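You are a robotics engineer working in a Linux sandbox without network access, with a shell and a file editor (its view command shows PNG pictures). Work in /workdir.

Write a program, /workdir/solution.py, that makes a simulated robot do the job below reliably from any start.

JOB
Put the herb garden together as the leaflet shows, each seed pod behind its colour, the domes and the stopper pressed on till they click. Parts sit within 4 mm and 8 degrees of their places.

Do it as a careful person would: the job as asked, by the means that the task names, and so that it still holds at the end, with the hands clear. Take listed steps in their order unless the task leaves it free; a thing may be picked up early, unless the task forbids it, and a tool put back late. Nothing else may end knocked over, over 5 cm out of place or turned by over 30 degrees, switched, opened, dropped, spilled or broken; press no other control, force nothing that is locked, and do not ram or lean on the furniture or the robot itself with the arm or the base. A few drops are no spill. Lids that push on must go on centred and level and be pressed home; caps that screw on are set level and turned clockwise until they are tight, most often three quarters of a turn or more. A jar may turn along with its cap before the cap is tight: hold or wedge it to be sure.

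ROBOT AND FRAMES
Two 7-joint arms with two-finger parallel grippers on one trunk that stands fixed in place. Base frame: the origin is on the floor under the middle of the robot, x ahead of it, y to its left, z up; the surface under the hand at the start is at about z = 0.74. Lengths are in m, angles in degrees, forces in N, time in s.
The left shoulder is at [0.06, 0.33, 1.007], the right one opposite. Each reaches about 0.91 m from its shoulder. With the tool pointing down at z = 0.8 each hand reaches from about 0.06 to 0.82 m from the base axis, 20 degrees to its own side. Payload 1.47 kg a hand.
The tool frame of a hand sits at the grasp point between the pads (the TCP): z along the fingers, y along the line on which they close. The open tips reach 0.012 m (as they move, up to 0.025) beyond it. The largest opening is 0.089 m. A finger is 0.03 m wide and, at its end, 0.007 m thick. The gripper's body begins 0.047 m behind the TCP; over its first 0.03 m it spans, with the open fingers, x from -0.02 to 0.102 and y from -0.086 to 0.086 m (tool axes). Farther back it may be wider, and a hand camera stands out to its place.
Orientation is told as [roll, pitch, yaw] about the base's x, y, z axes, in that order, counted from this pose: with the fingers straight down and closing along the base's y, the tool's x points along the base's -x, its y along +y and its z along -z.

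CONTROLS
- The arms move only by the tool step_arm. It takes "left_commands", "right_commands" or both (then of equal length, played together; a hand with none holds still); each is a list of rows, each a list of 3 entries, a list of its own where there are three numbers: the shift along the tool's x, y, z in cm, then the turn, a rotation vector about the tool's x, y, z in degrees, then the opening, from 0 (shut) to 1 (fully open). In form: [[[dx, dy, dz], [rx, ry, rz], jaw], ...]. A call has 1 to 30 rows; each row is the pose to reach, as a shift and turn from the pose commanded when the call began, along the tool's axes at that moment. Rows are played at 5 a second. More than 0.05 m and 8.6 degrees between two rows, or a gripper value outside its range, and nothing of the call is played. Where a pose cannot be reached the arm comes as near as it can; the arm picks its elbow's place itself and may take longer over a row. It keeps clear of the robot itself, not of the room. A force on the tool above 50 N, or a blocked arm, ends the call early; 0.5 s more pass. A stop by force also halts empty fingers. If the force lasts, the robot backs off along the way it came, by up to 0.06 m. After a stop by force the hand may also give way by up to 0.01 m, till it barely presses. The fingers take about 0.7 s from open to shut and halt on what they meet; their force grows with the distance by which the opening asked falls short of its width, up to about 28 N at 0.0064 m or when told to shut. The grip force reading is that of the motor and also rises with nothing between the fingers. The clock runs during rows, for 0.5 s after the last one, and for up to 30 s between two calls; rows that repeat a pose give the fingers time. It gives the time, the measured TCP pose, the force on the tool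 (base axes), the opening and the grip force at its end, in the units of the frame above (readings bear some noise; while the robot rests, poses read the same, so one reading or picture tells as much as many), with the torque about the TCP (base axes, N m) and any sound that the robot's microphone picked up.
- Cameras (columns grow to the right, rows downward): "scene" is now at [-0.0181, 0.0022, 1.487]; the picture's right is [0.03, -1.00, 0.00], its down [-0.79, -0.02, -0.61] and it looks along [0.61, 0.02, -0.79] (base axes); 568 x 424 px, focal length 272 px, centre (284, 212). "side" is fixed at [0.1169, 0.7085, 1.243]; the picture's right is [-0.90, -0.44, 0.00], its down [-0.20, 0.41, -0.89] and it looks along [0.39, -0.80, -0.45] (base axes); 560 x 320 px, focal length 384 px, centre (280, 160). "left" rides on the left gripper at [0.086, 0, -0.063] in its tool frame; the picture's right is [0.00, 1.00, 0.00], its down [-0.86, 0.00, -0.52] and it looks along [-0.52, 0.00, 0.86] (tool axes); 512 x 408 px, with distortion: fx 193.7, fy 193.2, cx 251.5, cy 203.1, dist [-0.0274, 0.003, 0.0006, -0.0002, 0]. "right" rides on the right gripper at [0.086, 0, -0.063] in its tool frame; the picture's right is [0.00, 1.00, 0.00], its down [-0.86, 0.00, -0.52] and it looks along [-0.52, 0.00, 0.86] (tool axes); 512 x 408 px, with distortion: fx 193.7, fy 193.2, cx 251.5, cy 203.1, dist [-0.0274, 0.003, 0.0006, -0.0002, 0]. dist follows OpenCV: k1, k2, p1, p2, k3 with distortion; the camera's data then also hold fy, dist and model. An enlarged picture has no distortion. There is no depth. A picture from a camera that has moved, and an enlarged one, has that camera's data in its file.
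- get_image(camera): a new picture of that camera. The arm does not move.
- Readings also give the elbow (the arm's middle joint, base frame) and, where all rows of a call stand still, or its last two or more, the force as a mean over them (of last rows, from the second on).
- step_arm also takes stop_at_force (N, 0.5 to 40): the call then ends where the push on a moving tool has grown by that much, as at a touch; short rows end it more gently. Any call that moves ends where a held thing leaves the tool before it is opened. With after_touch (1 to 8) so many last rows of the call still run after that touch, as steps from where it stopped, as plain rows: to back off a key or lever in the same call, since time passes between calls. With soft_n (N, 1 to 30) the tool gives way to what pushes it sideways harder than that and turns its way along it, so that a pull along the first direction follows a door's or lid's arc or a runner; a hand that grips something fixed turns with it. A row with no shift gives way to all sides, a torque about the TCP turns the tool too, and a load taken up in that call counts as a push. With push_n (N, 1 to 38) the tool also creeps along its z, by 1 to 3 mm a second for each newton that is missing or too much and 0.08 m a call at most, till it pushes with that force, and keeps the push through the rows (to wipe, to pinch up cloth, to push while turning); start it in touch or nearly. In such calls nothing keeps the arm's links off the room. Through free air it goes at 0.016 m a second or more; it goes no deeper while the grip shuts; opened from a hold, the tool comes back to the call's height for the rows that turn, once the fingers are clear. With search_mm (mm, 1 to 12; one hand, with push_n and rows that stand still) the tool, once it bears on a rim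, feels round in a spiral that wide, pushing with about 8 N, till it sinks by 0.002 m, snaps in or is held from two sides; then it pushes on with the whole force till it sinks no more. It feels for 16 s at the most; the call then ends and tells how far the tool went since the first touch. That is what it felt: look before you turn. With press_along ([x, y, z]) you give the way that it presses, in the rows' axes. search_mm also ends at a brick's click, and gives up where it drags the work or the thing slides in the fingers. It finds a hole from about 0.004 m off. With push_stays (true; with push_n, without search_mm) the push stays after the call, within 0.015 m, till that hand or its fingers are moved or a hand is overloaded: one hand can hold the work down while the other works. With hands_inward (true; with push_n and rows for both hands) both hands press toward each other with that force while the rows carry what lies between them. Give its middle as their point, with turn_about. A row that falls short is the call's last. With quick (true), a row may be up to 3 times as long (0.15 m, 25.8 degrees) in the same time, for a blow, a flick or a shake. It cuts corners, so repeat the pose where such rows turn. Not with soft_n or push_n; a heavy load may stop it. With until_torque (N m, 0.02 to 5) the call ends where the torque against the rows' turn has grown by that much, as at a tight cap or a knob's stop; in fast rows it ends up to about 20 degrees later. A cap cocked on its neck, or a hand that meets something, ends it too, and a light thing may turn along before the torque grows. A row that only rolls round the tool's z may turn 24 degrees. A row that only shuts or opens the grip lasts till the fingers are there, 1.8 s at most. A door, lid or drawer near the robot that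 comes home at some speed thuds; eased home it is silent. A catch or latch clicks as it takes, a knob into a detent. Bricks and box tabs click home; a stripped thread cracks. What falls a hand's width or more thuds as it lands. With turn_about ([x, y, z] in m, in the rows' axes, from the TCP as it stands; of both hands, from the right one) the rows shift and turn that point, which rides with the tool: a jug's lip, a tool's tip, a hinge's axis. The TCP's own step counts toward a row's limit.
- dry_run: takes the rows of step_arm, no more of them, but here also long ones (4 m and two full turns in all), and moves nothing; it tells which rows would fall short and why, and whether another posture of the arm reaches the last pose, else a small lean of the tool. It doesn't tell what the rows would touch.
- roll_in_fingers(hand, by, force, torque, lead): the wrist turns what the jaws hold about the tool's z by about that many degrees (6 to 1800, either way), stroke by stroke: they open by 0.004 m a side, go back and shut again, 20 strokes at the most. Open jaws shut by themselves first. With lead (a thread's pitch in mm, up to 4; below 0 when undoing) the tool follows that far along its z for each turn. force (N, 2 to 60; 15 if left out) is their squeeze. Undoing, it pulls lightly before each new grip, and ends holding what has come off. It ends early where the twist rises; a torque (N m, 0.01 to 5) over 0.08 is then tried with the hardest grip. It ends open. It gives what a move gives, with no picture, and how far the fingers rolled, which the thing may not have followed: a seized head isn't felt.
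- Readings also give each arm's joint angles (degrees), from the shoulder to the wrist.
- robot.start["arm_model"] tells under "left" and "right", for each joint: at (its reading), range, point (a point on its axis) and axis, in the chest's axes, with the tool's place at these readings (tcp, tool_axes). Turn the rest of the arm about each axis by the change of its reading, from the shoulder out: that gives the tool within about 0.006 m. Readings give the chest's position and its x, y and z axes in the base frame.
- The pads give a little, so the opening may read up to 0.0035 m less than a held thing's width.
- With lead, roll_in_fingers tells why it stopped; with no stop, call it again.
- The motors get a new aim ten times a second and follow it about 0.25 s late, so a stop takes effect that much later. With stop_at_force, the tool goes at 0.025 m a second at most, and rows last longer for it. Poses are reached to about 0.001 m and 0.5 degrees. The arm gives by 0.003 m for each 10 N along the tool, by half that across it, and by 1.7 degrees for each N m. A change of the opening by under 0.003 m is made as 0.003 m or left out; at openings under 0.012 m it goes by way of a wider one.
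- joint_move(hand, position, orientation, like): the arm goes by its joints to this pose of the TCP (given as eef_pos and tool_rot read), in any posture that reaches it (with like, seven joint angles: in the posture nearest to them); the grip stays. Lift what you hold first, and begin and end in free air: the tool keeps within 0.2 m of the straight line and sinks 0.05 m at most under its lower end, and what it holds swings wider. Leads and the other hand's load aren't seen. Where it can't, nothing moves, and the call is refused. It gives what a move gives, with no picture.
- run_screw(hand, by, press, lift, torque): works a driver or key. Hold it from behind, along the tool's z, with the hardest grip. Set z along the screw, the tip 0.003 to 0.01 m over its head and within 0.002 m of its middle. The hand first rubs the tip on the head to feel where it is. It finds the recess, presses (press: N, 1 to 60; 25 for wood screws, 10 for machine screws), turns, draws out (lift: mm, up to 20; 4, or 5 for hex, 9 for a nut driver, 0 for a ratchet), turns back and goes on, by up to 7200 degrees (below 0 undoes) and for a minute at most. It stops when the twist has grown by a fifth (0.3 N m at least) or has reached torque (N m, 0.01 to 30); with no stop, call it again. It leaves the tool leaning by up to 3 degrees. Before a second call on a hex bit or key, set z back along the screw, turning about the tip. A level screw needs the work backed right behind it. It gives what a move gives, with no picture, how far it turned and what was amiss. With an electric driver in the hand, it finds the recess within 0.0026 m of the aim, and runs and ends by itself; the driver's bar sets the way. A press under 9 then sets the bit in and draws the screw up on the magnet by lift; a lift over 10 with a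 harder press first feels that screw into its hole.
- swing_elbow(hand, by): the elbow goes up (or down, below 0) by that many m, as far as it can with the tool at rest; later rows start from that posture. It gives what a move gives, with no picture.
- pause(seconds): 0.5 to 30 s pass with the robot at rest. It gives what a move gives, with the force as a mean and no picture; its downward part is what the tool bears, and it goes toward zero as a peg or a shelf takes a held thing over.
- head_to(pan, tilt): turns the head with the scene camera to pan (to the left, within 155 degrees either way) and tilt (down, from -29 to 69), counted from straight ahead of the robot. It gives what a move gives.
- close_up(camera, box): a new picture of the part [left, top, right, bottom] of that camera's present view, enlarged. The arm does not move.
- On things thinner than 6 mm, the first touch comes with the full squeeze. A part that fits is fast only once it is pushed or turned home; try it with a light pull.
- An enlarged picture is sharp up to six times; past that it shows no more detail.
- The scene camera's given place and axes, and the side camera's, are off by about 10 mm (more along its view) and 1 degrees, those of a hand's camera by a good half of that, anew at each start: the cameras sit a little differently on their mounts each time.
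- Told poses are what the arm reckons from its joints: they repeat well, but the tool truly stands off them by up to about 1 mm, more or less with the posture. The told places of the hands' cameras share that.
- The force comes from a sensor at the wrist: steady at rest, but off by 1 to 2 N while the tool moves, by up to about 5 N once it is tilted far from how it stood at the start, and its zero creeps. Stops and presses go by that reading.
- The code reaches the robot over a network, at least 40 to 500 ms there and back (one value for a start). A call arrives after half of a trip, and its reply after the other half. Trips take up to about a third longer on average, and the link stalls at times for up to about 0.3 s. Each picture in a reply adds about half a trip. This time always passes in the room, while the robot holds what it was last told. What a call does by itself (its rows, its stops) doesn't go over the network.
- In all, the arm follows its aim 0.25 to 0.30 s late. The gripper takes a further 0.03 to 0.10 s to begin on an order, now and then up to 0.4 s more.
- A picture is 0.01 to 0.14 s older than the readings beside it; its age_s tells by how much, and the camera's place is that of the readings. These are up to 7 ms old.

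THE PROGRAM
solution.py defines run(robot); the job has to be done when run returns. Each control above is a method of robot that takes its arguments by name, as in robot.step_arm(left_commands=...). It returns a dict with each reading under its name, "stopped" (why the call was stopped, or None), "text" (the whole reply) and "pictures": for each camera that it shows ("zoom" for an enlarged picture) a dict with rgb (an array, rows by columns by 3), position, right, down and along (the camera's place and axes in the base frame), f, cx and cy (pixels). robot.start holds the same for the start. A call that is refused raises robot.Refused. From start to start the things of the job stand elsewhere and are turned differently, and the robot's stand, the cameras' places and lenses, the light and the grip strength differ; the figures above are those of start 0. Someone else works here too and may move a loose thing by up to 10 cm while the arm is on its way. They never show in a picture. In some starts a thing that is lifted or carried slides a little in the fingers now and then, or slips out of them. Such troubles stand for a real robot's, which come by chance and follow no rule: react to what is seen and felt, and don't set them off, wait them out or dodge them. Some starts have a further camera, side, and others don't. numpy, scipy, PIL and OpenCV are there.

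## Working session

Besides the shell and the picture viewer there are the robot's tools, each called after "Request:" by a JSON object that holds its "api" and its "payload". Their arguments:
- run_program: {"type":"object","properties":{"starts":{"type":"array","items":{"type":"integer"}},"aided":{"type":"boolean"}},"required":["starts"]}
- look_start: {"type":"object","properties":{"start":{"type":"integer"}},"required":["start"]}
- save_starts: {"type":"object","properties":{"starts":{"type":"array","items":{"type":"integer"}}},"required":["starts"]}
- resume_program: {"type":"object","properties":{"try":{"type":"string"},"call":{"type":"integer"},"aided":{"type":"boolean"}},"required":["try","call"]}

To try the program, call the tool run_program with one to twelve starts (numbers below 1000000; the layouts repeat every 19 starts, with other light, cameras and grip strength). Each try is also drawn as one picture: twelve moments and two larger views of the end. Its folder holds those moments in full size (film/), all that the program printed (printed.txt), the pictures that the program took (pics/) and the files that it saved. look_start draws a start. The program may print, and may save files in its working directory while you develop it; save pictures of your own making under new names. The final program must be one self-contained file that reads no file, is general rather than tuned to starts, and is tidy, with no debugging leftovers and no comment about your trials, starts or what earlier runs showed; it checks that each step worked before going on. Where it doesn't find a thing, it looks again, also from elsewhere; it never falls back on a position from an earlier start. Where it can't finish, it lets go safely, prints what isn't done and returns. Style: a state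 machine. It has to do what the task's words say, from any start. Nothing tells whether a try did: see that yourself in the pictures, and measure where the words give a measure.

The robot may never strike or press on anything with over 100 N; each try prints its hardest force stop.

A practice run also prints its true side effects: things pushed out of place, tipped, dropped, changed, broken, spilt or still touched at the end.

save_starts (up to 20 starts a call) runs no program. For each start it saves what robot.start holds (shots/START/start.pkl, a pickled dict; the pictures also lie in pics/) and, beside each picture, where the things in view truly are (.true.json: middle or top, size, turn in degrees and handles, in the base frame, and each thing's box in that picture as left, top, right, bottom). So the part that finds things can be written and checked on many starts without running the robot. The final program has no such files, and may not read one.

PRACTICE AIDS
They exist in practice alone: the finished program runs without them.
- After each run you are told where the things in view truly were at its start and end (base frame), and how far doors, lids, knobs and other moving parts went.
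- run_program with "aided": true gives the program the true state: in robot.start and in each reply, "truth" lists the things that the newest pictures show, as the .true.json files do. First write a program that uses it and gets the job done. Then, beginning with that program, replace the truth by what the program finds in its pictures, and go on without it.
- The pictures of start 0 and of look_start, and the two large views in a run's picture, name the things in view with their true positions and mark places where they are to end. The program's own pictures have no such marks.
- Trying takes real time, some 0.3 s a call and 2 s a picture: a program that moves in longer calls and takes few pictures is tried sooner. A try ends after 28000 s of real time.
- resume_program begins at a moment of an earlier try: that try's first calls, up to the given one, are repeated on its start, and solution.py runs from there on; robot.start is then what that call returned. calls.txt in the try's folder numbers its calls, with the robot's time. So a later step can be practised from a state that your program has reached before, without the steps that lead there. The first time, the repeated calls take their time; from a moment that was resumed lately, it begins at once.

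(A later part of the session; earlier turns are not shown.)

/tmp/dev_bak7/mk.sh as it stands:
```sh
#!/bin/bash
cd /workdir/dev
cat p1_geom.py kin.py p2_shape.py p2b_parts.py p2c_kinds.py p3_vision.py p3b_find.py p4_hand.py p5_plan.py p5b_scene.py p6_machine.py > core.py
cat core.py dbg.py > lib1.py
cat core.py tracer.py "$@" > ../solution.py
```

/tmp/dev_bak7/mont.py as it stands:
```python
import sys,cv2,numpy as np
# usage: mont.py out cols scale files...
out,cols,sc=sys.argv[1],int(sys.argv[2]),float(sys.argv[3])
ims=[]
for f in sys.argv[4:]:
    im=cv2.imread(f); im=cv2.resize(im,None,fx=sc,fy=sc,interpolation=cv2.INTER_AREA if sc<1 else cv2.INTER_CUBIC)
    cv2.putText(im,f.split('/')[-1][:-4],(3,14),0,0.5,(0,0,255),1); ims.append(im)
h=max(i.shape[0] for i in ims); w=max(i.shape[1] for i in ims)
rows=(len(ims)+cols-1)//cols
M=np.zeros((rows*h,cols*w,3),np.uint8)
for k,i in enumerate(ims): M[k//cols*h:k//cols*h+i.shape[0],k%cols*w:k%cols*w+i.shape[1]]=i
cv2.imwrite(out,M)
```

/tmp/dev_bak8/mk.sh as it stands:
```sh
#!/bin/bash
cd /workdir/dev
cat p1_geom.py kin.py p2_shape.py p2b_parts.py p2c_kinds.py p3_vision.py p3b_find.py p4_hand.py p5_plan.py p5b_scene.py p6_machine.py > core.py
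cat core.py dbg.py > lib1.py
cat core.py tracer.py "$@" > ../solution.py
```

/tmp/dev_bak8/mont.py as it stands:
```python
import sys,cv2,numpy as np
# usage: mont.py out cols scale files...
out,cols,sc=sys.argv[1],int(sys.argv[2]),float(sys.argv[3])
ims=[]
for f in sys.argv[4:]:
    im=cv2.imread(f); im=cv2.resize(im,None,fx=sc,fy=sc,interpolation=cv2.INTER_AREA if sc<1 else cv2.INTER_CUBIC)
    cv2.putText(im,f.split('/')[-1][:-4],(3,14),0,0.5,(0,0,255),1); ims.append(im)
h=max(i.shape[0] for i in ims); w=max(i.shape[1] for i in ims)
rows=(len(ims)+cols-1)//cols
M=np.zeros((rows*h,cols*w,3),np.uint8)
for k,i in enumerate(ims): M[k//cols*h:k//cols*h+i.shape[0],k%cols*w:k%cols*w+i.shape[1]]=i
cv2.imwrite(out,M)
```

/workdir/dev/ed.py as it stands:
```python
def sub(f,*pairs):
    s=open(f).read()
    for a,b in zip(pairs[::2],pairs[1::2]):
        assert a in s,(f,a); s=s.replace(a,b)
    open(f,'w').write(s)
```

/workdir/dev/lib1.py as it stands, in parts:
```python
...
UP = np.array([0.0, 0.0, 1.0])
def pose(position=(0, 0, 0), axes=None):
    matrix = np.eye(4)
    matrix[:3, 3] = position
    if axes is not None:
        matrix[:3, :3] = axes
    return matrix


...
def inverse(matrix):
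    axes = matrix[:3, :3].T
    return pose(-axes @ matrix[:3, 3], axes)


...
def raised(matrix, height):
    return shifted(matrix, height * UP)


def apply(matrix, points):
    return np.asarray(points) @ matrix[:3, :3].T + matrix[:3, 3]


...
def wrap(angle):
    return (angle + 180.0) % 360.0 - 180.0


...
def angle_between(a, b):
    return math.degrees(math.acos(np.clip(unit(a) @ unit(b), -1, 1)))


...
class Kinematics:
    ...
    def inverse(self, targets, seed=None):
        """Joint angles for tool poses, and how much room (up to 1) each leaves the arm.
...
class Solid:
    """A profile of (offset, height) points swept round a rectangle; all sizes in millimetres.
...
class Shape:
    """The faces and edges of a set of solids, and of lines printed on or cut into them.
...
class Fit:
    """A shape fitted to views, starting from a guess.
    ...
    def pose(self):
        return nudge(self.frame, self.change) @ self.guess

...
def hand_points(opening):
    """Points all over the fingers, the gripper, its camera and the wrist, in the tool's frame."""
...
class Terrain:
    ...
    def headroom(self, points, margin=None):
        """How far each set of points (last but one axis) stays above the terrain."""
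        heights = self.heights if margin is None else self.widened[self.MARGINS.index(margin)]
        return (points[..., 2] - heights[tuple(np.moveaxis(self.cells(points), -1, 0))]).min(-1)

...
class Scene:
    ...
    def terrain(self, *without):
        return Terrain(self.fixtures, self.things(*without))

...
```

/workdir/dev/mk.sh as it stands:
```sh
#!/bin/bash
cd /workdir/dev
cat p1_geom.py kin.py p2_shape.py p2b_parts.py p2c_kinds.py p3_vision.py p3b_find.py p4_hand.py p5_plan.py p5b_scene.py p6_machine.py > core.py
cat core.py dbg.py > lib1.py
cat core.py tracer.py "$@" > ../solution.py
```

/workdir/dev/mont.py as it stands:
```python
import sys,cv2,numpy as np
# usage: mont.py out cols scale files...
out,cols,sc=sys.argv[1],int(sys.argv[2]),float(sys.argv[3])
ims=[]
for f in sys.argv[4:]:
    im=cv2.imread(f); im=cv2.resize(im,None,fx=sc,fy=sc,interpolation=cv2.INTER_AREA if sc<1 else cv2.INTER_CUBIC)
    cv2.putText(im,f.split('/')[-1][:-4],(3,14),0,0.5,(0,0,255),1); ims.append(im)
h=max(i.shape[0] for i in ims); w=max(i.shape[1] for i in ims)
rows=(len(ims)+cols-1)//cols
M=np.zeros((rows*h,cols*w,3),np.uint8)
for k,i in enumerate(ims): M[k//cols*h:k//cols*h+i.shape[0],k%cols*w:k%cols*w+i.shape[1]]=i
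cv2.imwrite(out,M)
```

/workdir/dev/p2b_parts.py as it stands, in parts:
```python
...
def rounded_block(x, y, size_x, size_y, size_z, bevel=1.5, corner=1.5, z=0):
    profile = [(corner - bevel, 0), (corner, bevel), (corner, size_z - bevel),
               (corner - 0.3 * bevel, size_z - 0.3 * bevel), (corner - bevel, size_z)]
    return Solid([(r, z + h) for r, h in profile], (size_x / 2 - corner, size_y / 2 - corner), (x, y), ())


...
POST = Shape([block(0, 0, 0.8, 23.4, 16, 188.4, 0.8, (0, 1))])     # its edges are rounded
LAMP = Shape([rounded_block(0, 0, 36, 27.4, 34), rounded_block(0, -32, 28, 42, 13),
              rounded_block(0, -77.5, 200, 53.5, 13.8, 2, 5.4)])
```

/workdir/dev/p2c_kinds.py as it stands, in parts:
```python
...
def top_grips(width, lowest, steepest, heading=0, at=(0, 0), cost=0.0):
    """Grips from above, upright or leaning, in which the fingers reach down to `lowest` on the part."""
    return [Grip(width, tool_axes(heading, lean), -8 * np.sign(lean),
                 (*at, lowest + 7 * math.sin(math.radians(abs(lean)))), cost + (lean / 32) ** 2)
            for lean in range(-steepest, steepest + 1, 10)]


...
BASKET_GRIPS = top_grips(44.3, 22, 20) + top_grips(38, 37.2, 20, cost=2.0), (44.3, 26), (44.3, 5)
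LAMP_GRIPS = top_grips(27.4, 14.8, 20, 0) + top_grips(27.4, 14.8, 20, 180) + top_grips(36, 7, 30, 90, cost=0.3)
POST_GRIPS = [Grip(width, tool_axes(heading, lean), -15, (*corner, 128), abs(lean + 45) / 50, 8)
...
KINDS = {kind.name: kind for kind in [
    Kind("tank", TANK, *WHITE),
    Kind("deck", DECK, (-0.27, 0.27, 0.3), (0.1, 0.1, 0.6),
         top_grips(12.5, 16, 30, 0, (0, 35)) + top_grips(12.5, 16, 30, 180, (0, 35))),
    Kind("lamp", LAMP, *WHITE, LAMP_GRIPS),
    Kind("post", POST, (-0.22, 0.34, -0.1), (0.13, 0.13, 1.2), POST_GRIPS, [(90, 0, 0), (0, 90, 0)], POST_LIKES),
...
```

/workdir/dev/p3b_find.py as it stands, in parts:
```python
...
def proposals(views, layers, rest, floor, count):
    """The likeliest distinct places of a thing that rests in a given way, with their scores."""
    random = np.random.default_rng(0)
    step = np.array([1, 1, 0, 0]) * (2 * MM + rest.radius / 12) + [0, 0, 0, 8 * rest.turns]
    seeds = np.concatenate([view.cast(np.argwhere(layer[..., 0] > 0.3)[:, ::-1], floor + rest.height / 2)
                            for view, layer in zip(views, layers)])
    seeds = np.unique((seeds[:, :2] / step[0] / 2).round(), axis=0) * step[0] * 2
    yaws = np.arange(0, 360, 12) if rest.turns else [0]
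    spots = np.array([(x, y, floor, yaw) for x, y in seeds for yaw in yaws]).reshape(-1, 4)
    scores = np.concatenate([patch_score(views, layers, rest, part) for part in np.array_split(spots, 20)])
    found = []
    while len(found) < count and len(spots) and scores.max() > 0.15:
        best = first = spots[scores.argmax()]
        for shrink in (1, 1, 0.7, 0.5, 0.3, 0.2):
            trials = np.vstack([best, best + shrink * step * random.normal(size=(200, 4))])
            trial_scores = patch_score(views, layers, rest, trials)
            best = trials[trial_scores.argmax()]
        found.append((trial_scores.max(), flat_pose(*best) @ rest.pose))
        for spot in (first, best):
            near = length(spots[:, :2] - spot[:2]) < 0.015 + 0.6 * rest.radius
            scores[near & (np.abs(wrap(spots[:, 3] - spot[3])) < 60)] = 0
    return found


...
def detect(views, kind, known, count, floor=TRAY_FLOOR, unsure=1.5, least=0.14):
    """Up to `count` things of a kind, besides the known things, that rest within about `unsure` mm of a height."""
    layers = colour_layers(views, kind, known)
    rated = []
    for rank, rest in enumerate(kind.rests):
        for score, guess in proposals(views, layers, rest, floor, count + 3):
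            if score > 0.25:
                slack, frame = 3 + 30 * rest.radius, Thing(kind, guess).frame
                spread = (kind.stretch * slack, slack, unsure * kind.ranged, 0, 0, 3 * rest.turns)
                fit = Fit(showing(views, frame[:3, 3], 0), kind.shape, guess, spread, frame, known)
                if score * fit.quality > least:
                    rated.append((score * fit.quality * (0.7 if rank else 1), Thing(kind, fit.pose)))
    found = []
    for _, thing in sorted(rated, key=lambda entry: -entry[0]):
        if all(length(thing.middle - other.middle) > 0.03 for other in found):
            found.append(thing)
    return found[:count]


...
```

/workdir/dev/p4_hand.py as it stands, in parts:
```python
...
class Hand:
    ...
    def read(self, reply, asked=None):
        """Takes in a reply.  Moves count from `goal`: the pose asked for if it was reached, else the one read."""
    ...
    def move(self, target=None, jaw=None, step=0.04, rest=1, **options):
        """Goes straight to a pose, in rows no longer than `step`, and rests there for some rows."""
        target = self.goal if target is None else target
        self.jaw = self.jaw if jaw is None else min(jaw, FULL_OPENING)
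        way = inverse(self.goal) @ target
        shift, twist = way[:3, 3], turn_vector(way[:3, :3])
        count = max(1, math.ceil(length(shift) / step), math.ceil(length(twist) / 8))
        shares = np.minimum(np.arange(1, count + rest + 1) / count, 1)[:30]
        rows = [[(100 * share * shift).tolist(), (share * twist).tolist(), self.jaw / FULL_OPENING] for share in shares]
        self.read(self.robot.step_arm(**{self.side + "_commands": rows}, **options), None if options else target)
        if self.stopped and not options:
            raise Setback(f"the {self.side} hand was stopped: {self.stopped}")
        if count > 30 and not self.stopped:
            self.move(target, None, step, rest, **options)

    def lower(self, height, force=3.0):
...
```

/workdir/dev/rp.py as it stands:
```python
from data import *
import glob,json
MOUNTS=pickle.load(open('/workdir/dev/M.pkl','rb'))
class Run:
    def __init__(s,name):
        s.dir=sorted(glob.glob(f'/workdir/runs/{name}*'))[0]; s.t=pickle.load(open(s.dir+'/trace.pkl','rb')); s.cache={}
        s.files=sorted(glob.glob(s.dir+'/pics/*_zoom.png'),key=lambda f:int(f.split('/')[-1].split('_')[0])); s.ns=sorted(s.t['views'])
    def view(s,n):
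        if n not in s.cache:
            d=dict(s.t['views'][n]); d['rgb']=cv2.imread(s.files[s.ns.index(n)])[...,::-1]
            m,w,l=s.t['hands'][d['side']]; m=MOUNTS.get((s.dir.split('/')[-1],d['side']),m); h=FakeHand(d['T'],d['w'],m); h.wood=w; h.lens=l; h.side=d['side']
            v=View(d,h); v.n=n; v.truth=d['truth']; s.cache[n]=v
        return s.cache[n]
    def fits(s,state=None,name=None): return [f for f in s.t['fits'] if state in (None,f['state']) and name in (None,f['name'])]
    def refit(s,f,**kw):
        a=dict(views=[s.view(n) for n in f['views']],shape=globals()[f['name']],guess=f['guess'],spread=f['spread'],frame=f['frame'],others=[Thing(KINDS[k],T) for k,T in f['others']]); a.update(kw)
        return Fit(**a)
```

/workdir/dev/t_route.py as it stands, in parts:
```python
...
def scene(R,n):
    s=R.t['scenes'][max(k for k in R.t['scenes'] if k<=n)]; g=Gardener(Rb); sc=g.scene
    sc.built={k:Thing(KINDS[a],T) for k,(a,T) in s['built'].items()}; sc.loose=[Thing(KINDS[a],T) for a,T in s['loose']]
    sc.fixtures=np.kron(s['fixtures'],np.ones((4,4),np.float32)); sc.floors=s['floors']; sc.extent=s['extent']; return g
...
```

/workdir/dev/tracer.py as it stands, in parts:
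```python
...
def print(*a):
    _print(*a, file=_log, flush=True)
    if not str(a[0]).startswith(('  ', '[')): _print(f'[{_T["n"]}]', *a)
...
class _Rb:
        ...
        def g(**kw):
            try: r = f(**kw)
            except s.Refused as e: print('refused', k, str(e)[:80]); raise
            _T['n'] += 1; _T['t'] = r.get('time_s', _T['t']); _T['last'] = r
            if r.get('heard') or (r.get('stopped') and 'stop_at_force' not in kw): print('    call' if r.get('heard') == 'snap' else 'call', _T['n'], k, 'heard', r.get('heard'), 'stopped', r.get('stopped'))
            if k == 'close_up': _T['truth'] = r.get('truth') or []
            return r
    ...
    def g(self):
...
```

View /tmp/m.png

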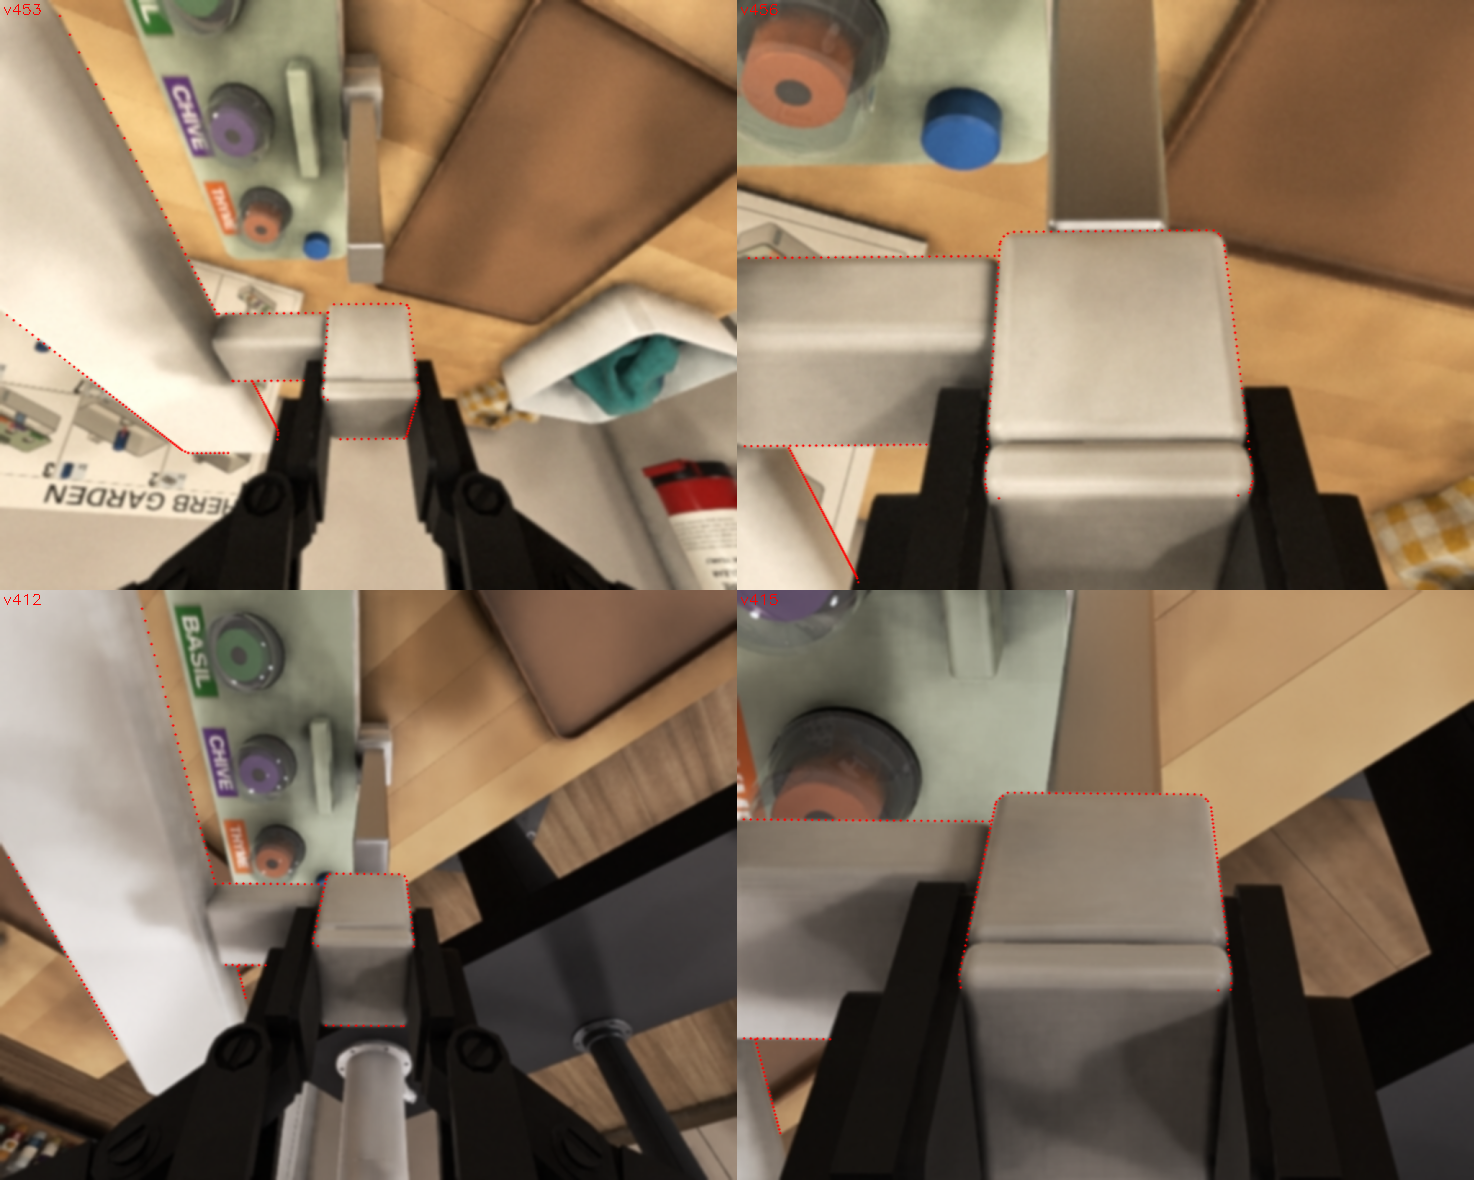

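```bash
cd /workdir/dev; cat ed.py; python3 - <<'E'
from ed import sub
sub('p2b_parts.py','''    profile = [(corner - bevel, 0), (corner, bevel), (corner, size_z - bevel),
               (corner - 0.3 * bevel, size_z - 0.3 * bevel), (corner - bevel, size_z)]
    return Solid([(r, z + h) for r, h in profile], (size_x / 2 - corner, size_y / 2 - corner), (x, y), ())
''','''    edge = [(corner - bevel, 0), (corner - 0.3 * bevel, 0.3 * bevel), (corner, bevel)]
    profile = [(r, z + h) for r, h in edge] + [(r, z + size_z - h) for r, h in edge[::-1]]
    return Solid(profile, (size_x / 2 - corner, size_y / 2 - corner), (x, y), ())
''','''LAMP = Shape([rounded_block(0, 0, 36, 27.4, 34), rounded_block(0, -32, 28, 42, 13),
              rounded_block(0, -77.5, 200, 53.5, 13.8, 2, 5.4)])''','''LAMP = Shape([rounded_block(0, 0, 36, 27, 34, 1.4, 1.4), rounded_block(0, -32, 27.7, 42, 12.4, 1.2, z=0.55),
              rounded_block(0, -77.5, 200.5, 53.8, 14, 3.5, 6.1, z=0.65)])''')
sub('p2c_kinds.py','top_grips(27.4, 14.8, 20, 0) + top_grips(27.4, 14.8, 20, 180)','top_grips(27, 14.8, 20, 0) + top_grips(27, 14.8, 20, 180)')
sub('p3b_find.py','while len(found) < count and len(spots)','while len(found) < 5 * count and len(spots)',
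'''            scores[near & (np.abs(wrap(spots[:, 3] - spot[3])) < 60)] = 0
    return found
''','''            scores[near & (np.abs(wrap(spots[:, 3] - spot[3])) < 60)] = 0
    return sorted(found, key=lambda entry: -entry[0])[:count]
''','rated.append((score * fit.quality * (0.7','rated.append((score ** 2 * fit.quality * (0.7')
sub('p4_hand.py','''        if count > 30 and not self.stopped:
            self.move(target, None, step, rest, **options)
''','''        if count > 30 and not self.stopped:
            self.move(target, None, step, rest, **options)
''')
E
grep -n "def read" -A32 p4_hand.py | head -5; ./mk.sh; cat > e26.py <<'E'
from rp import *
np.set_printoptions(precision=1,suppress=True,linewidth=220)
kind=KINDS['lamp']
for name in sys.argv[1:]:
    R=Run(name); F=R.fits('align','LAMP'); ns=sorted({f['n'] for f in F})
    if not ns: continue
    print(name); f0=[f for f in F if f['n']==ns[0]][0]; held=inverse(R.view(ns[0]).tool)@f0['guess']
    for n in ns[:3]:
        v=R.view(n); fr=[f for f in F if f['n']==n][0]['frame']
        fits={d:Fit([v],LAMP,v.tool@held,s,fr) for d,s in kind.slips.items()}
        best=max(fits,key=lambda d:fits[d].quality/d); held=inverse(v.tool)@fits[best].pose
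        tr=[t for t in v.truth if t['name']=='grow lamp'][0]
        print('  ',n,*['%s q%.2f %s'%('*' if d==best else ' ',f.quality,f.change) for d,f in fits.items()],'tilt %.1f true %d'%(angle_between(fits[best].pose[:3,2],UP),tr['tilt']))
E
python3 e26.py $(cd ../runs; ls -d 036_* 035_*)
```

```text
def sub(f,*pairs):
    s=open(f).read()
    for a,b in zip(pairs[::2],pairs[1::2]):
        assert a in s,(f,a); s=s.replace(a,b)
    open(f,'w').write(s)
36:    def read(self, reply, asked=None):
37-        """Takes in a reply.  Moves count from `goal`: the pose asked for if it was reached, else the one read."""
38-        angles = Rotation.from_euler("xyz", reply[self.side + "_tool_rot"], degrees=True)
39-        self.pose = pose(reply[self.side + "_eef_pos"], angles.as_matrix() @ self.FLIP)
40-        self.joints = np.array(reply[self.side + "_joint angles"])
035_start38
   898   q0.64 [ 0.4 -0.8 -3.2 -0.2 -0.3  0.6] * q0.87 [-0.  -0.8 -2.9 -0.4 -1.7  0.1]   q0.87 [ 0.2 -0.8 -2.6 -0.6 -1.6  0.2] tilt 1.7 true 2
   901 * q0.90 [-0.1 -0.4 -0.1  0.1 -0.   0.2]   q0.90 [-0.2 -0.4 -0.   0.2 -0.3  0.2]   q0.90 [ 0.  -0.5  0.3  0.6 -0.3 -0.1] tilt 0.9 true 1
   903 * q0.90 [-0.1  0.1 -0.1  0.  -0.  -0.1]   q0.90 [-0.2  0.1  0.1  0.1 -0.6 -0.1]   q0.90 [-0.3  0.1  0.2  0.2 -0.8 -0.1] tilt 0.6 true 1
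035_start44
   415 * q0.75 [ 0.5 -0.4 -0.4  0.1  0.1 -0.2]   q0.75 [ 0.4 -0.5 -0.6  0.2  0.2 -0.2]   q0.71 [ 0.7 -0.6 -0.4  0.2  0.5  0.5] tilt 0.2 true 0
   418 * q0.77 [ 0.1 -0.1  0.6 -0.  -0.   0. ]   q0.78 [ 0.1 -0.1  1.  -0.1 -1.1 -0.2]   q0.79 [ 0.1 -0.1  1.1 -0.1 -1.5 -0.3] tilt 0.1 true 0
   420 * q0.80 [ 0.2 -0.2 -0.2  0.  -0.   0. ]   q0.80 [ 0.2 -0.2 -0.2  0.1 -0.3 -0. ]   q0.81 [ 0.2 -0.2 -0.2  0.1 -0.3  0. ] tilt 0.1 true 0
035_start45
   404 * q0.89 [-0.5  0.4  0.3  0.   0.2 -0. ]   q0.90 [-0.4  0.3  0.3  0.   0.4  0.1]   q0.90 [-0.4  0.3  0.3  0.1  0.4  0.2] tilt 0.2 true 0
   407 * q0.85 [ 0.1  0.  -0.1 -0.  -0.   0.1]   q0.85 [ 0.2  0.  -0.  -0.  -0.2  0.1]   q0.85 [ 0.2  0.  -0.  -0.  -0.1  0.1] tilt 0.1 true 0
035_start47
   427   q0.71 [ 2.1  0.2 -0.6 -0.   0.2 -0. ] * q0.82 [ 1.7  0.2 -1.7 -0.1  0.6  0. ]   q0.81 [ 1.7  1.2 -1.8 -0.9  0.7  1. ] tilt 0.7 true 0
   430 * q0.81 [-0.2  0.1 -0.7  0.1 -0.   0.3]   q0.86 [0.6 0.3 0.4 0.3 1.7 0.4]   q0.88 [0.6 0.1 0.5 1.  1.7 0.3] tilt 0.2 true 1
   432 * q0.81 [ 0.  -0.1 -0.2  0.1 -0.   0.2]   q0.85 [0.9 0.2 0.9 0.2 1.7 0.3]   q0.87 [0.9 0.  0.9 0.8 1.6 0.1] tilt 0.2 true 1
035_start48
   641 * q0.79 [-0.7  0.1  0.   0.  -0.1  0.2]   q0.79 [-0.9  0.1 -0.   0.1 -0.4  0.1]   q0.79 [-0.8  0.  -0.   0.1 -0.3  0.1] tilt 0.1 true 0
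   644 * q0.91 [ 1.1 -0.7  1.6  0.1  0.  -0.2]   q0.92 [ 1.  -0.7  1.4  0.1  0.6 -0.2]   q0.92 [ 1.  -0.7  1.4  0.2  0.5 -0.2] tilt 0.5 true 1
   646 * q0.91 [-0.5  0.3 -0.3  0.   0.  -0.1]   q0.90 [-0.5  0.3 -0.4 -0.   0.3 -0. ]   q0.91 [-0.5  0.3 -0.4 -0.   0.4 -0. ] tilt 0.4 true 0
035_start50
   392 * q0.68 [-1.1  0.8 -0.3  0.1  0.1 -0.1]   q0.73 [-1.1  0.7 -0.4  0.1  0.5  0. ]   q0.73 [-1.1  0.7 -0.4  0.1  0.5  0.1] tilt 0.1 true 0
   395 * q0.86 [0.1 0.  0.6 0.  0.  0.2]   q0.87 [0.1 0.  0.5 0.1 0.4 0.1]   q0.85 [-0.  -0.1  0.3  0.  -0.   0.4] tilt 0.5 true 1
   397 * q0.84 [ 0.1 -0.3  0.2  0.   0.  -0. ]   q0.83 [-0.1 -0.4 -0.1 -0.  -0.2  0.2]   q0.84 [ 0.1 -0.3  0.  -0.   0.5  0. ] tilt 0.3 true 1
035_start54
   423 * q0.84 [-0.4  0.1 -0.   0.2  0.2 -0.2]   q0.84 [-0.4  0.  -0.2  0.3  0.4 -0.1]   q0.84 [-0.4  0.  -0.2  0.3  0.3 -0.1] tilt 0.2 true 0
   426 * q0.88 [ 0.2 -0.5  0.2 -0.  -0.   0.2]   q0.88 [ 0.2 -0.5  0.2 -0.  -0.   0.2]   q0.88 [ 0.2 -0.5  0.2 -0.1  0.1  0.2] tilt 0.2 true 0
035_start56
   403 * q0.83 [0.6 0.5 0.1 0.1 0.1 0. ]   q0.83 [0.6 0.5 0.  0.2 0.2 0.1]   q0.83 [ 0.5  0.5 -0.   0.2  0.2  0.1] tilt 0.3 true 0
   406 * q0.78 [-0.   0.1 -0.1  0.1  0.1 -0.1]   q0.77 [ 0.   0.  -0.1 -0.   0.6  0. ]   q0.77 [-0.  -0.  -0.1 -0.1  0.6  0.1] tilt 0.4 true 0
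   408 * q0.75 [-0.3 -0.5 -0.  -0.1  0.   0. ]   q0.76 [-0.3 -0.5  0.1 -0.1  0.2  0.1]   q0.76 [-0.3 -0.5  0.1 -0.2  0.4  0.1] tilt 0.3 true 0
036_start39
   453 * q0.76 [-0.1  1.1 -0.3  0.1  0.1 -0. ]   q0.76 [-0.1  1.1 -0.4  0.1  0.3  0.1]   q0.78 [-0.2  1.1 -0.4  0.2  0.3  0.1] tilt 0.2 true 0
   456 * q0.80 [ 0.4 -0.4  0.7 -0.1  0.   0.3]   q0.81 [ 0.5 -0.4  0.8 -0.2  0.4  0.4]   q0.81 [ 0.6 -0.4  0.8 -0.3  0.7  0.5] tilt 0.4 true 0
036_start46
   433 * q0.87 [ 0.6 -0.2  0.7  0.   0.   0.1]   q0.88 [ 0.7 -0.2  0.7  0.   0.2  0.2]   q0.89 [ 0.9 -0.3  0.8  0.   0.3  0.3] tilt 0.2 true 0
   436 * q0.89 [ 0.6 -0.3  0.3 -0.2 -0.   0.1]   q0.90 [ 0.7 -0.3  0.5 -0.2 -0.5  0.1]   q0.90 [ 0.7 -0.3  0.5 -0.3 -0.4  0.1] tilt 0.1 true 0
   438 * q0.90 [-0.1 -0.1  0.2 -0.1 -0.  -0. ]   q0.90 [-0.1 -0.1  0.3 -0.1 -0.2 -0. ]   q0.90 [-0.1 -0.1  0.3 -0.1 -0.1 -0. ] tilt 0.0 true 0
036_start49
   412 * q0.85 [ 1.1  0.   0.7 -0.   0.1 -0.1]   q0.87 [ 1.3 -0.   0.8 -0.1  0.4  0.1]   q0.87 [ 1.4 -0.1  0.8 -0.1  0.5  0.1] tilt 0.3 true 0
   415 * q0.88 [ 0.4 -0.2  0.  -0.   0.   0.1]   q0.88 [ 0.4 -0.2 -0.1 -0.1  0.5  0.2]   q0.88 [ 0.4 -0.2 -0.1 -0.1  0.6  0.2] tilt 0.3 true 0
   417 * q0.88 [-0.4  0.3 -0.5  0.1  0.   0.1]   q0.89 [-0.4  0.3 -0.8  0.1  0.6  0.2]   q0.89 [-0.4  0.3 -0.8  0.2  0.7  0.2] tilt 3.3 true 3
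036_start51
   459 * q0.65 [1.  0.2 0.4 0.  0.  0. ]   q0.61 [ 0.7  0.7  0.2 -0.1  0.1  0.2]   q0.66 [0.9 0.3 0.3 0.  0.1 0.1] tilt 0.2 true 1
   462 * q0.87 [ 0.1 -0.2  1.2  0.  -0.   0. ]   q0.87 [ 0.1 -0.2  1.2  0.  -0.4  0. ]   q0.76 [-1.   0.3 -0.4 -0.7  0.9  0.6] tilt 0.3 true 1
   464 * q0.87 [ 0.3 -0.1 -0.2  0.  -0.   0.1]   q0.84 [-0.7  0.2 -1.6  0.1  0.4  0.1]   q0.87 [ 0.1 -0.1 -0.4  0.3 -0.4  0.1] tilt 0.8 true 2
036_start52
   422   q0.49 [ 1.8 -1.  -1.  -0.  -0.  -0.2] * q0.81 [ 0.3 -0.9 -1.7 -0.3 -3.7  0. ]   q0.80 [ 0.5 -0.9 -1.4 -0.5 -3.7  0. ] tilt 3.7 true 4
   425 * q0.89 [ 0.  -0.2  0.8  0.   0.   0. ]   q0.89 [ 0.3 -0.2  0.7  0.1  0.7  0. ]   q0.89 [ 0.3 -0.2  0.7  0.1  0.8  0. ] tilt 0.5 true 0
   427 * q0.90 [-0.1  0.  -0.6  0.   0.   0. ]   q0.90 [ 0.1  0.  -0.7  0.1  0.5 -0. ]   q0.90 [ 0.1  0.  -0.7  0.1  0.6 -0. ] tilt 0.5 true 0
036_start53
   433   q0.33 [-2.3  0.7 -4.8 -0.   0.  -0.2]   q0.34 [-2.3  0.7 -4.5 -0.2  0.1 -0.2] * q0.76 [-1.9 -0.9 -4.8 -9.7 -1.7  0.5] tilt 10.1 true 11
   436 * q0.84 [ 0.4  0.   0.8 -0.1  0.  -0.2]   q0.85 [ 0.5  0.   0.9 -0.2  0.2 -0.2]   q0.85 [ 0.5  0.   0.9 -0.2  0.2 -0.2] tilt 0.4 true 1
   438 * q0.82 [-0.2  0.1 -0.2 -0.1 -0.   0. ]   q0.82 [-0.2  0.1 -0.2 -0.1 -0.1  0. ]   q0.82 [-0.2  0.1 -0.2 -0.1 -0.1  0. ] tilt 0.3 true 1
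036_start57
   491 * q0.89 [ 1.8  0.3 -0.3  0.   0.   0.2]   q0.89 [ 1.8  0.3 -0.3  0.   0.1  0.3]   q0.90 [ 1.9  0.2 -0.3 -0.   0.2  0.4] tilt 0.1 true 0
   494 * q0.94 [-0.  -0.   0.8  0.   0.   0. ]   q0.92 [-0.3 -0.1  0.2 -0.  -0.1  0.2]   q0.82 [ 0.9  0.3  0.3 -1.5  3.6  0.7] tilt 0.1 true 0
036_start67
   445 * q0.71 [ 0.3 -0.7 -1.3 -0.  -0.1 -0.1]   q0.74 [ 0.8 -0.8 -0.5 -0.1 -0.4 -0.2]   q0.76 [ 1.1 -0.8 -0.3  0.1 -0.5 -0.4] tilt 0.2 true 1
   448 * q0.84 [-0.4 -0.2 -0.5  0.   0.   0. ]   q0.64 [-0.5 -0.2 -0.8  0.1  1.1  0. ]   q0.85 [ 0.9 -0.4  1.2  0.3  1.8  0.1] tilt 0.2 true 1
```

```bash
cd /workdir/dev; python3 - <<'E'
from ed import sub
sub('p4_hand.py','''        if count > 30 and not self.stopped:
            self.move(target, None, step, rest, **options)
''','''        if count > 30 and not self.stopped:
            self.move(target, None, step, rest, **options)
        elif not options and self.goal is not target:
            self.read(self.robot.pause(seconds=0.5), target)
''')
E
./mk.sh; cat t_route.py | head -30; awk '/== post/{f=1} f' ../runs/036_start52/log.txt | cut -c1-200 | head -32; sed -n '392,399p' ../runs/036_start52/calls.txt; ls ../runs/036_start52/film
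```

```text
from rp import *
class Rb: start=pickle.load(open('/workdir/shots/0/start.pkl','rb'))
def scene(R,n):
    s=R.t['scenes'][max(k for k in R.t['scenes'] if k<=n)]; g=Gardener(Rb); sc=g.scene
    sc.built={k:Thing(KINDS[a],T) for k,(a,T) in s['built'].items()}; sc.loose=[Thing(KINDS[a],T) for a,T in s['loose']]
    sc.fixtures=np.kron(s['fixtures'],np.ones((4,4),np.float32)); sc.floors=s['floors']; sc.extent=s['extent']; return g
def check(g,start,stops,thing):
    h=g.hand; ter=g.scene.terrain(thing); S=thing.shape
    dense=apply(g.held,lattice(S.corners.min(0),S.corners.max(0),0.008)); js=[h.arm.inverse([start],h.joints)[0][0]]+[j for _,j in stops]
    print('start z %.3f'%start[2,3],[ (p[:3,3].round(3),j.round()) for p,j in stops])
    for a,b in zip(js,js[1:]):
        T=h.arm.forward(np.linspace(a,b,100))[0]
        print(' load',(ter.headroom(spread_out(dense,T),4)[::5]*1000).round(),'\n hand',(ter.headroom(spread_out(hand_points(h.opening),T),4)[::5]*1000).round())
if __name__=='__main__':
    R=Run('026_start32'); g=scene(R,443); h=g.hand=g.hands[1]; f=[f for f in R.t['fits'] if f['n']==443][0]; T=R.t['views'][443]['T']
    g.thing=[t for t in g.scene.loose if t.kind.name=='post'][0]; g.held=inverse(T)@f['pose']; g.seat=g.scene.seats[-2]; g.grip=POST_GRIPS[0]
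    h.pose=raised(T,0.005); h.joints=h.arm.inverse([h.pose],np.array([67,36,-4,84,-53,99,-52.]))[0][0]; h.opening=0.024
    pl=g.thing.origin@g.thing.kind.likes; g.take_aim(pl); print(g.aim.round(2))
    check(g,*route(h,raised(g.aim,0.025),g.scene.terrain(g.thing),apply(g.held,KINDS["post"].box)),g.thing)
    R=Run('026_start27'); g=scene(R,512); h=g.hand=g.hands[1]; f=[f for f in R.t['fits'] if f['n']==512][0]; T=R.t['views'][512]['T']
    g.thing=g.scene.loose[0]; g.held=inverse(T)@f['pose']; g.seat=g.scene.seats[-1]; g.grip=KINDS['lamp'].grips[0]
    h.pose=raised(T,0.03); h.joints=h.arm.inverse([h.pose])[0][0]; h.opening=0.027; g.take_aim(g.scene.seat_places(g.seat))
    check(g,*route(h,raised(g.aim,0.062),g.scene.terrain(g.thing),apply(g.held,KINDS["lamp"].box)),g.thing)
  == post right at [ 607.35 -373.1   752.  ] heading -4 lean 40
    369 approach POST    q0.88 n163 d[-1.44 -0.62  0.    0.    0.    0.06]
    369 approach POST    q0.88 n163 d[-1.44 -0.62  0.    0.    0.    0.06]
    369 approach POST    q0.58 n157 d[2.53 2.51 0.   0.   0.   0.11]
    371 grasp    lower False -> 0.1 F[-0.4  0.6 -0.1]
    372 grasp    POST    q0.74 n156 d[-0.71  0.17  0.    0.    0.    0.21]
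    372 grasp    POST    q0.74 n156 d[-0.71  0.17  0.    0.    0.    0.21]
    372 grasp    POST    q0.48 n151 d[5.38 2.9  0.   0.   0.   0.12]
    375 grasp    lift True dF[ 0.2  0.1 -0.4]
    call 375 width 24.1
refused joint_move it found no way there; nothing moved
    call 379 place heading -72 lean -50 [ 4. 61. 10. 35. 41. 93. 81.]
    380 feel     POST    q0.65 n110 d[ 0.   -0.27  1.03  0.03  0.   -0.01]
    380 feel     POST    q0.62 n110 d[ 0.    1.02 -1.04 -0.76  1.15  0.21]
    380 feel     TANK    q0.63 n168 d[-0.29 -0.    0.    0.    0.   -0.25]
    382 feel     lower True -> 14.1 F[-0.3  0.4  0.3]
    385 align    POST    q0.70 n108 d[ 0.    1.32 -0.67 -0.14  0.   -0.  ]
    385 align    POST    q0.81 n107 d[ 0.    1.6   1.84 -0.39 -1.49  0.35]
    385 align    TANK    q0.55 n223 d[ 0.12 -1.13  0.    0.    0.   -0.81]
    388 align    POST    q0.73 n114 d[-0.   -0.04  0.76 -0.13  0.    0.01]
    388 align    POST    q0.91 n116 d[-0.   -0.93 -1.96 -0.11  1.56 -0.21]
    388 align    TANK    q0.67 n317 d[-0.27 -0.26  0.    0.    0.   -0.33]
    390 align    POST    q0.80 n116 d[ 0.   -0.18  0.05 -0.08  0.    0.03]
    390 align    POST    q0.90 n119 d[ 0.   -1.24 -3.27 -0.01  1.9  -0.04]
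    390 align    TANK    q0.61 n518 d[-0.18 -0.58  0.    0.    0.   -0.25]
    392 insert   lower True -> 7.4 F[-0.7  0.7  0.6]
    395 check    POST    q0.71 n106 d[-0.1  -0.82 -0.02  0.8   0.44  0.  ]
    395 check    POST    q0.72 n108 d[ 0.44 -2.18 -0.24  0.51  0.33  0.03]
[395 739s cpu73] choose
  == lamp right at [ 643.81 -284.41  760.94] heading -4 lean 20
lamp: there is no clear way for the right hand
[395 739s cpu74] recover
392 735.5 s step_arm
393 737.0 s step_arm
394 739.0 s step_arm
395 739.4 s close_up
396 743.2 s step_arm
397 744.9 s step_arm
398 748.4 s joint_move
399 750.7 s step_arm
00_0s.png
01_22s.png
02_65s.png
03_93s.png
04_141s.png
05_202s.png
06_252s.png
07_350s.png
08_435s.png
09_536s.png
10_735s.png
11_832s.png
```

```bash
cd /workdir/dev; python3 - <<'E'
from t_route import *
np.set_printoptions(precision=3,suppress=True,linewidth=200)
R=Run('036_start52'); g=scene(R,395); h=g.hand=g.hands[1]; T=R.t['views'][395]['T']
h.pose=T; h.joints=h.arm.inverse([T],np.array([4,61,10,35,41,93,81.]))[0][0]; h.opening=R.t['views'][395]['w']
print(T,h.joints,h.opening,g.scene.built['post'].pose[:3,3],g.scene.built['post'].top)
ter=g.scene.terrain(); pts=hand_points(round(h.opening,3))
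for m in (None,2,4,8,16): print(m,ter.headroom(apply(T,pts),m))
for lift in np.arange(0,0.14,0.02):
    P=raised(T,lift); j,room=h.arm.inverse([P],h.joints); print(lift,room,j.round(),ter.headroom(apply(P,pts),16))
E
cd ../runs/036_start52/film; python3 ../../../dev/mont.py /tmp/m.png 2 1 10_735s.png 11_832s.png
```

```text
[[ 0.194 -0.951 -0.242  0.697]
 [-0.603 -0.31   0.735 -0.054]
 [-0.774  0.003 -0.633  0.972]
 [ 0.     0.     0.     1.   ]] [ 4.011 59.245  9.939 39.437 41.437 90.804 78.944] 0.0318 [ 0.689 -0.029  0.77 ] 0.9591999999626655
None 0.1377915628017684
2 0.13451073484975296
4 -0.003670057321578102
8 -0.011408459418843164
16 -0.015300874982859813
0.0 [-0.045] [[ 4. 59. 10. 39. 41. 91. 79.]] -0.015300874982859813
0.02 [-0.196] [[ 4. 61. 10. 34. 41. 94. 82.]] 0.004699125017140204
0.04 [-1.] [[ 3. 64. 17. 28. 35. 97. 86.]] 0.024699125017140222
0.06 [-1.] [[ 2. 67. 31. 28. 23. 99. 91.]] 0.04469912501714024
0.08 [-1.] [[  5.  71.  39.  28.  15. 104.  95.]] 0.06469912501714026
0.1 [-1.] [[  5.  71.  45.  28.   9. 108.  98.]] 0.08469912501714028
0.12 [-1.] [[  6.  70.  48.  28.   6. 114.  99.]] 0.10469912501714007
0.14 [-1.] [[ 15.  76.  51.  28.   3. 138. 103.]] 0.12469912501714009
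```

View /tmp/m.png

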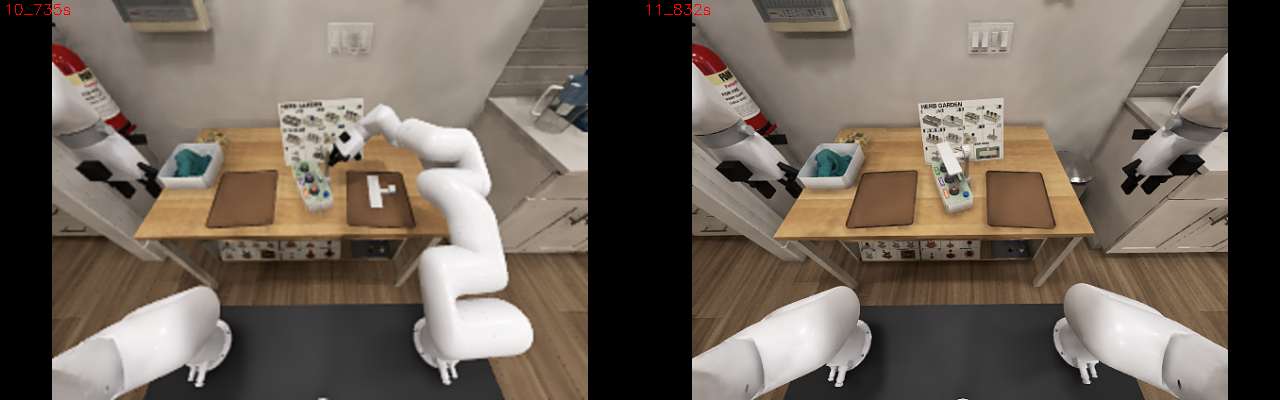

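```bash
cd /workdir/dev; cat drops.py x_inject.py
```

```text
# ======== injected drops (development only) ========
_D = dict(plan={}, rng=np.random.default_rng(int(time.time()) % 100000))
_swing = Hand.swing
def _drop(hand, way):
    v = hand.pose[:3, :3].T @ way
    rows = [[(100 * v * k).tolist(), [0, 0, 0], 0.0 if k < 2 else min(1, (hand.opening + 0.02) / FULL_OPENING)] for k in (1, 2, 3, 3.5)]
    w, hand.held_width = hand.held_width, 0
    hand.read(hand.robot.step_arm(**{hand.side + '_commands': rows}))
    hand.held_width = w
    print(f'DROPPED {_T["g"].seat.name} at {hand.pose[:3, 3].round(3)}')
    hand.move(jaw=0, rest=2)
    raise Setback('the part slipped out of the fingers (injected)')
def _swing2(self, target, joints, splits=3):
    g = _T['g']; key = g.seat and g.seat.name
    if self.held_width and _T['state'] == 'carry' and _D['plan'].get(key):
        share = _D['plan'][key].pop(0)
        a, b = self.joints, joints
        at = lambda s: self.arm.forward((a + (b - a) * s)[None])[0][0]
        way = unit(at(share + 0.01)[:3, 3] - at(share)[:3, 3]) * (1, 1, 0) * 0.025
        _swing(self, shifted(at(share), -2.5 * way), a + (b - a) * share)
        _drop(self, way)
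    return _swing(self, target, joints, splits)
Hand.swing = _swing2
_stray = find_stray
def find_stray(views, kind, near, known):
    _T.setdefault('strays', []).append(dict(views=[v.n for v in views], kind=kind.name, near=near, known=[(t.kind.name, t.pose) for t in known]))
    pickle.dump(_T['strays'], open('strays.pkl', 'wb'))
    r = _stray(views, kind, near, known)
    print('    stray', kind.name, len(views), [((t.middle * 1000).round(), round(angle_between(t.pose[:3, 2], UP))) for t in r], 'truth', [(n, (c * 1000).round(), tl) for n, c, y, tl, f in _truth(_T['truth']) if kind.name in n and (tl > 5 or f[0] > 0.75)])
    return r
_run_plain = run
def run(robot):
    rng = np.random.default_rng(int(abs(robot.start['left_eef_pos'][0] * 1e4 + robot.start['right_eef_pos'][1] * 1e5)) + SEED)
    for group in GROUPS:
        _D['plan'][group[rng.integers(len(group))]] = [rng.uniform(*SHARES)]
    print('plan', _D['plan'])
    _run_plain(robot)
SEED = 1; SHARES = (0.1, 0.97)
GROUPS = [['filter', 'basil basket', 'chive basket', 'thyme basket'], ['basil pod', 'chive pod', 'thyme pod'], ['basil dome', 'chive dome', 'thyme dome', 'stopper'], ]
```

```bash
cd /workdir/dev; cat > x_inject.py <<'E'
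SEED = 2; SHARES = (0.05, 0.97)
GROUPS = [['deck', 'post', 'lamp'], ['stopper', 'filter', 'chive pod', 'chive dome', 'chive basket']]
E
./mk.sh drops.py x_inject.py; python3 -c "import ast;ast.parse(open('/workdir/solution.py').read())"
```

```text
(no output)
```

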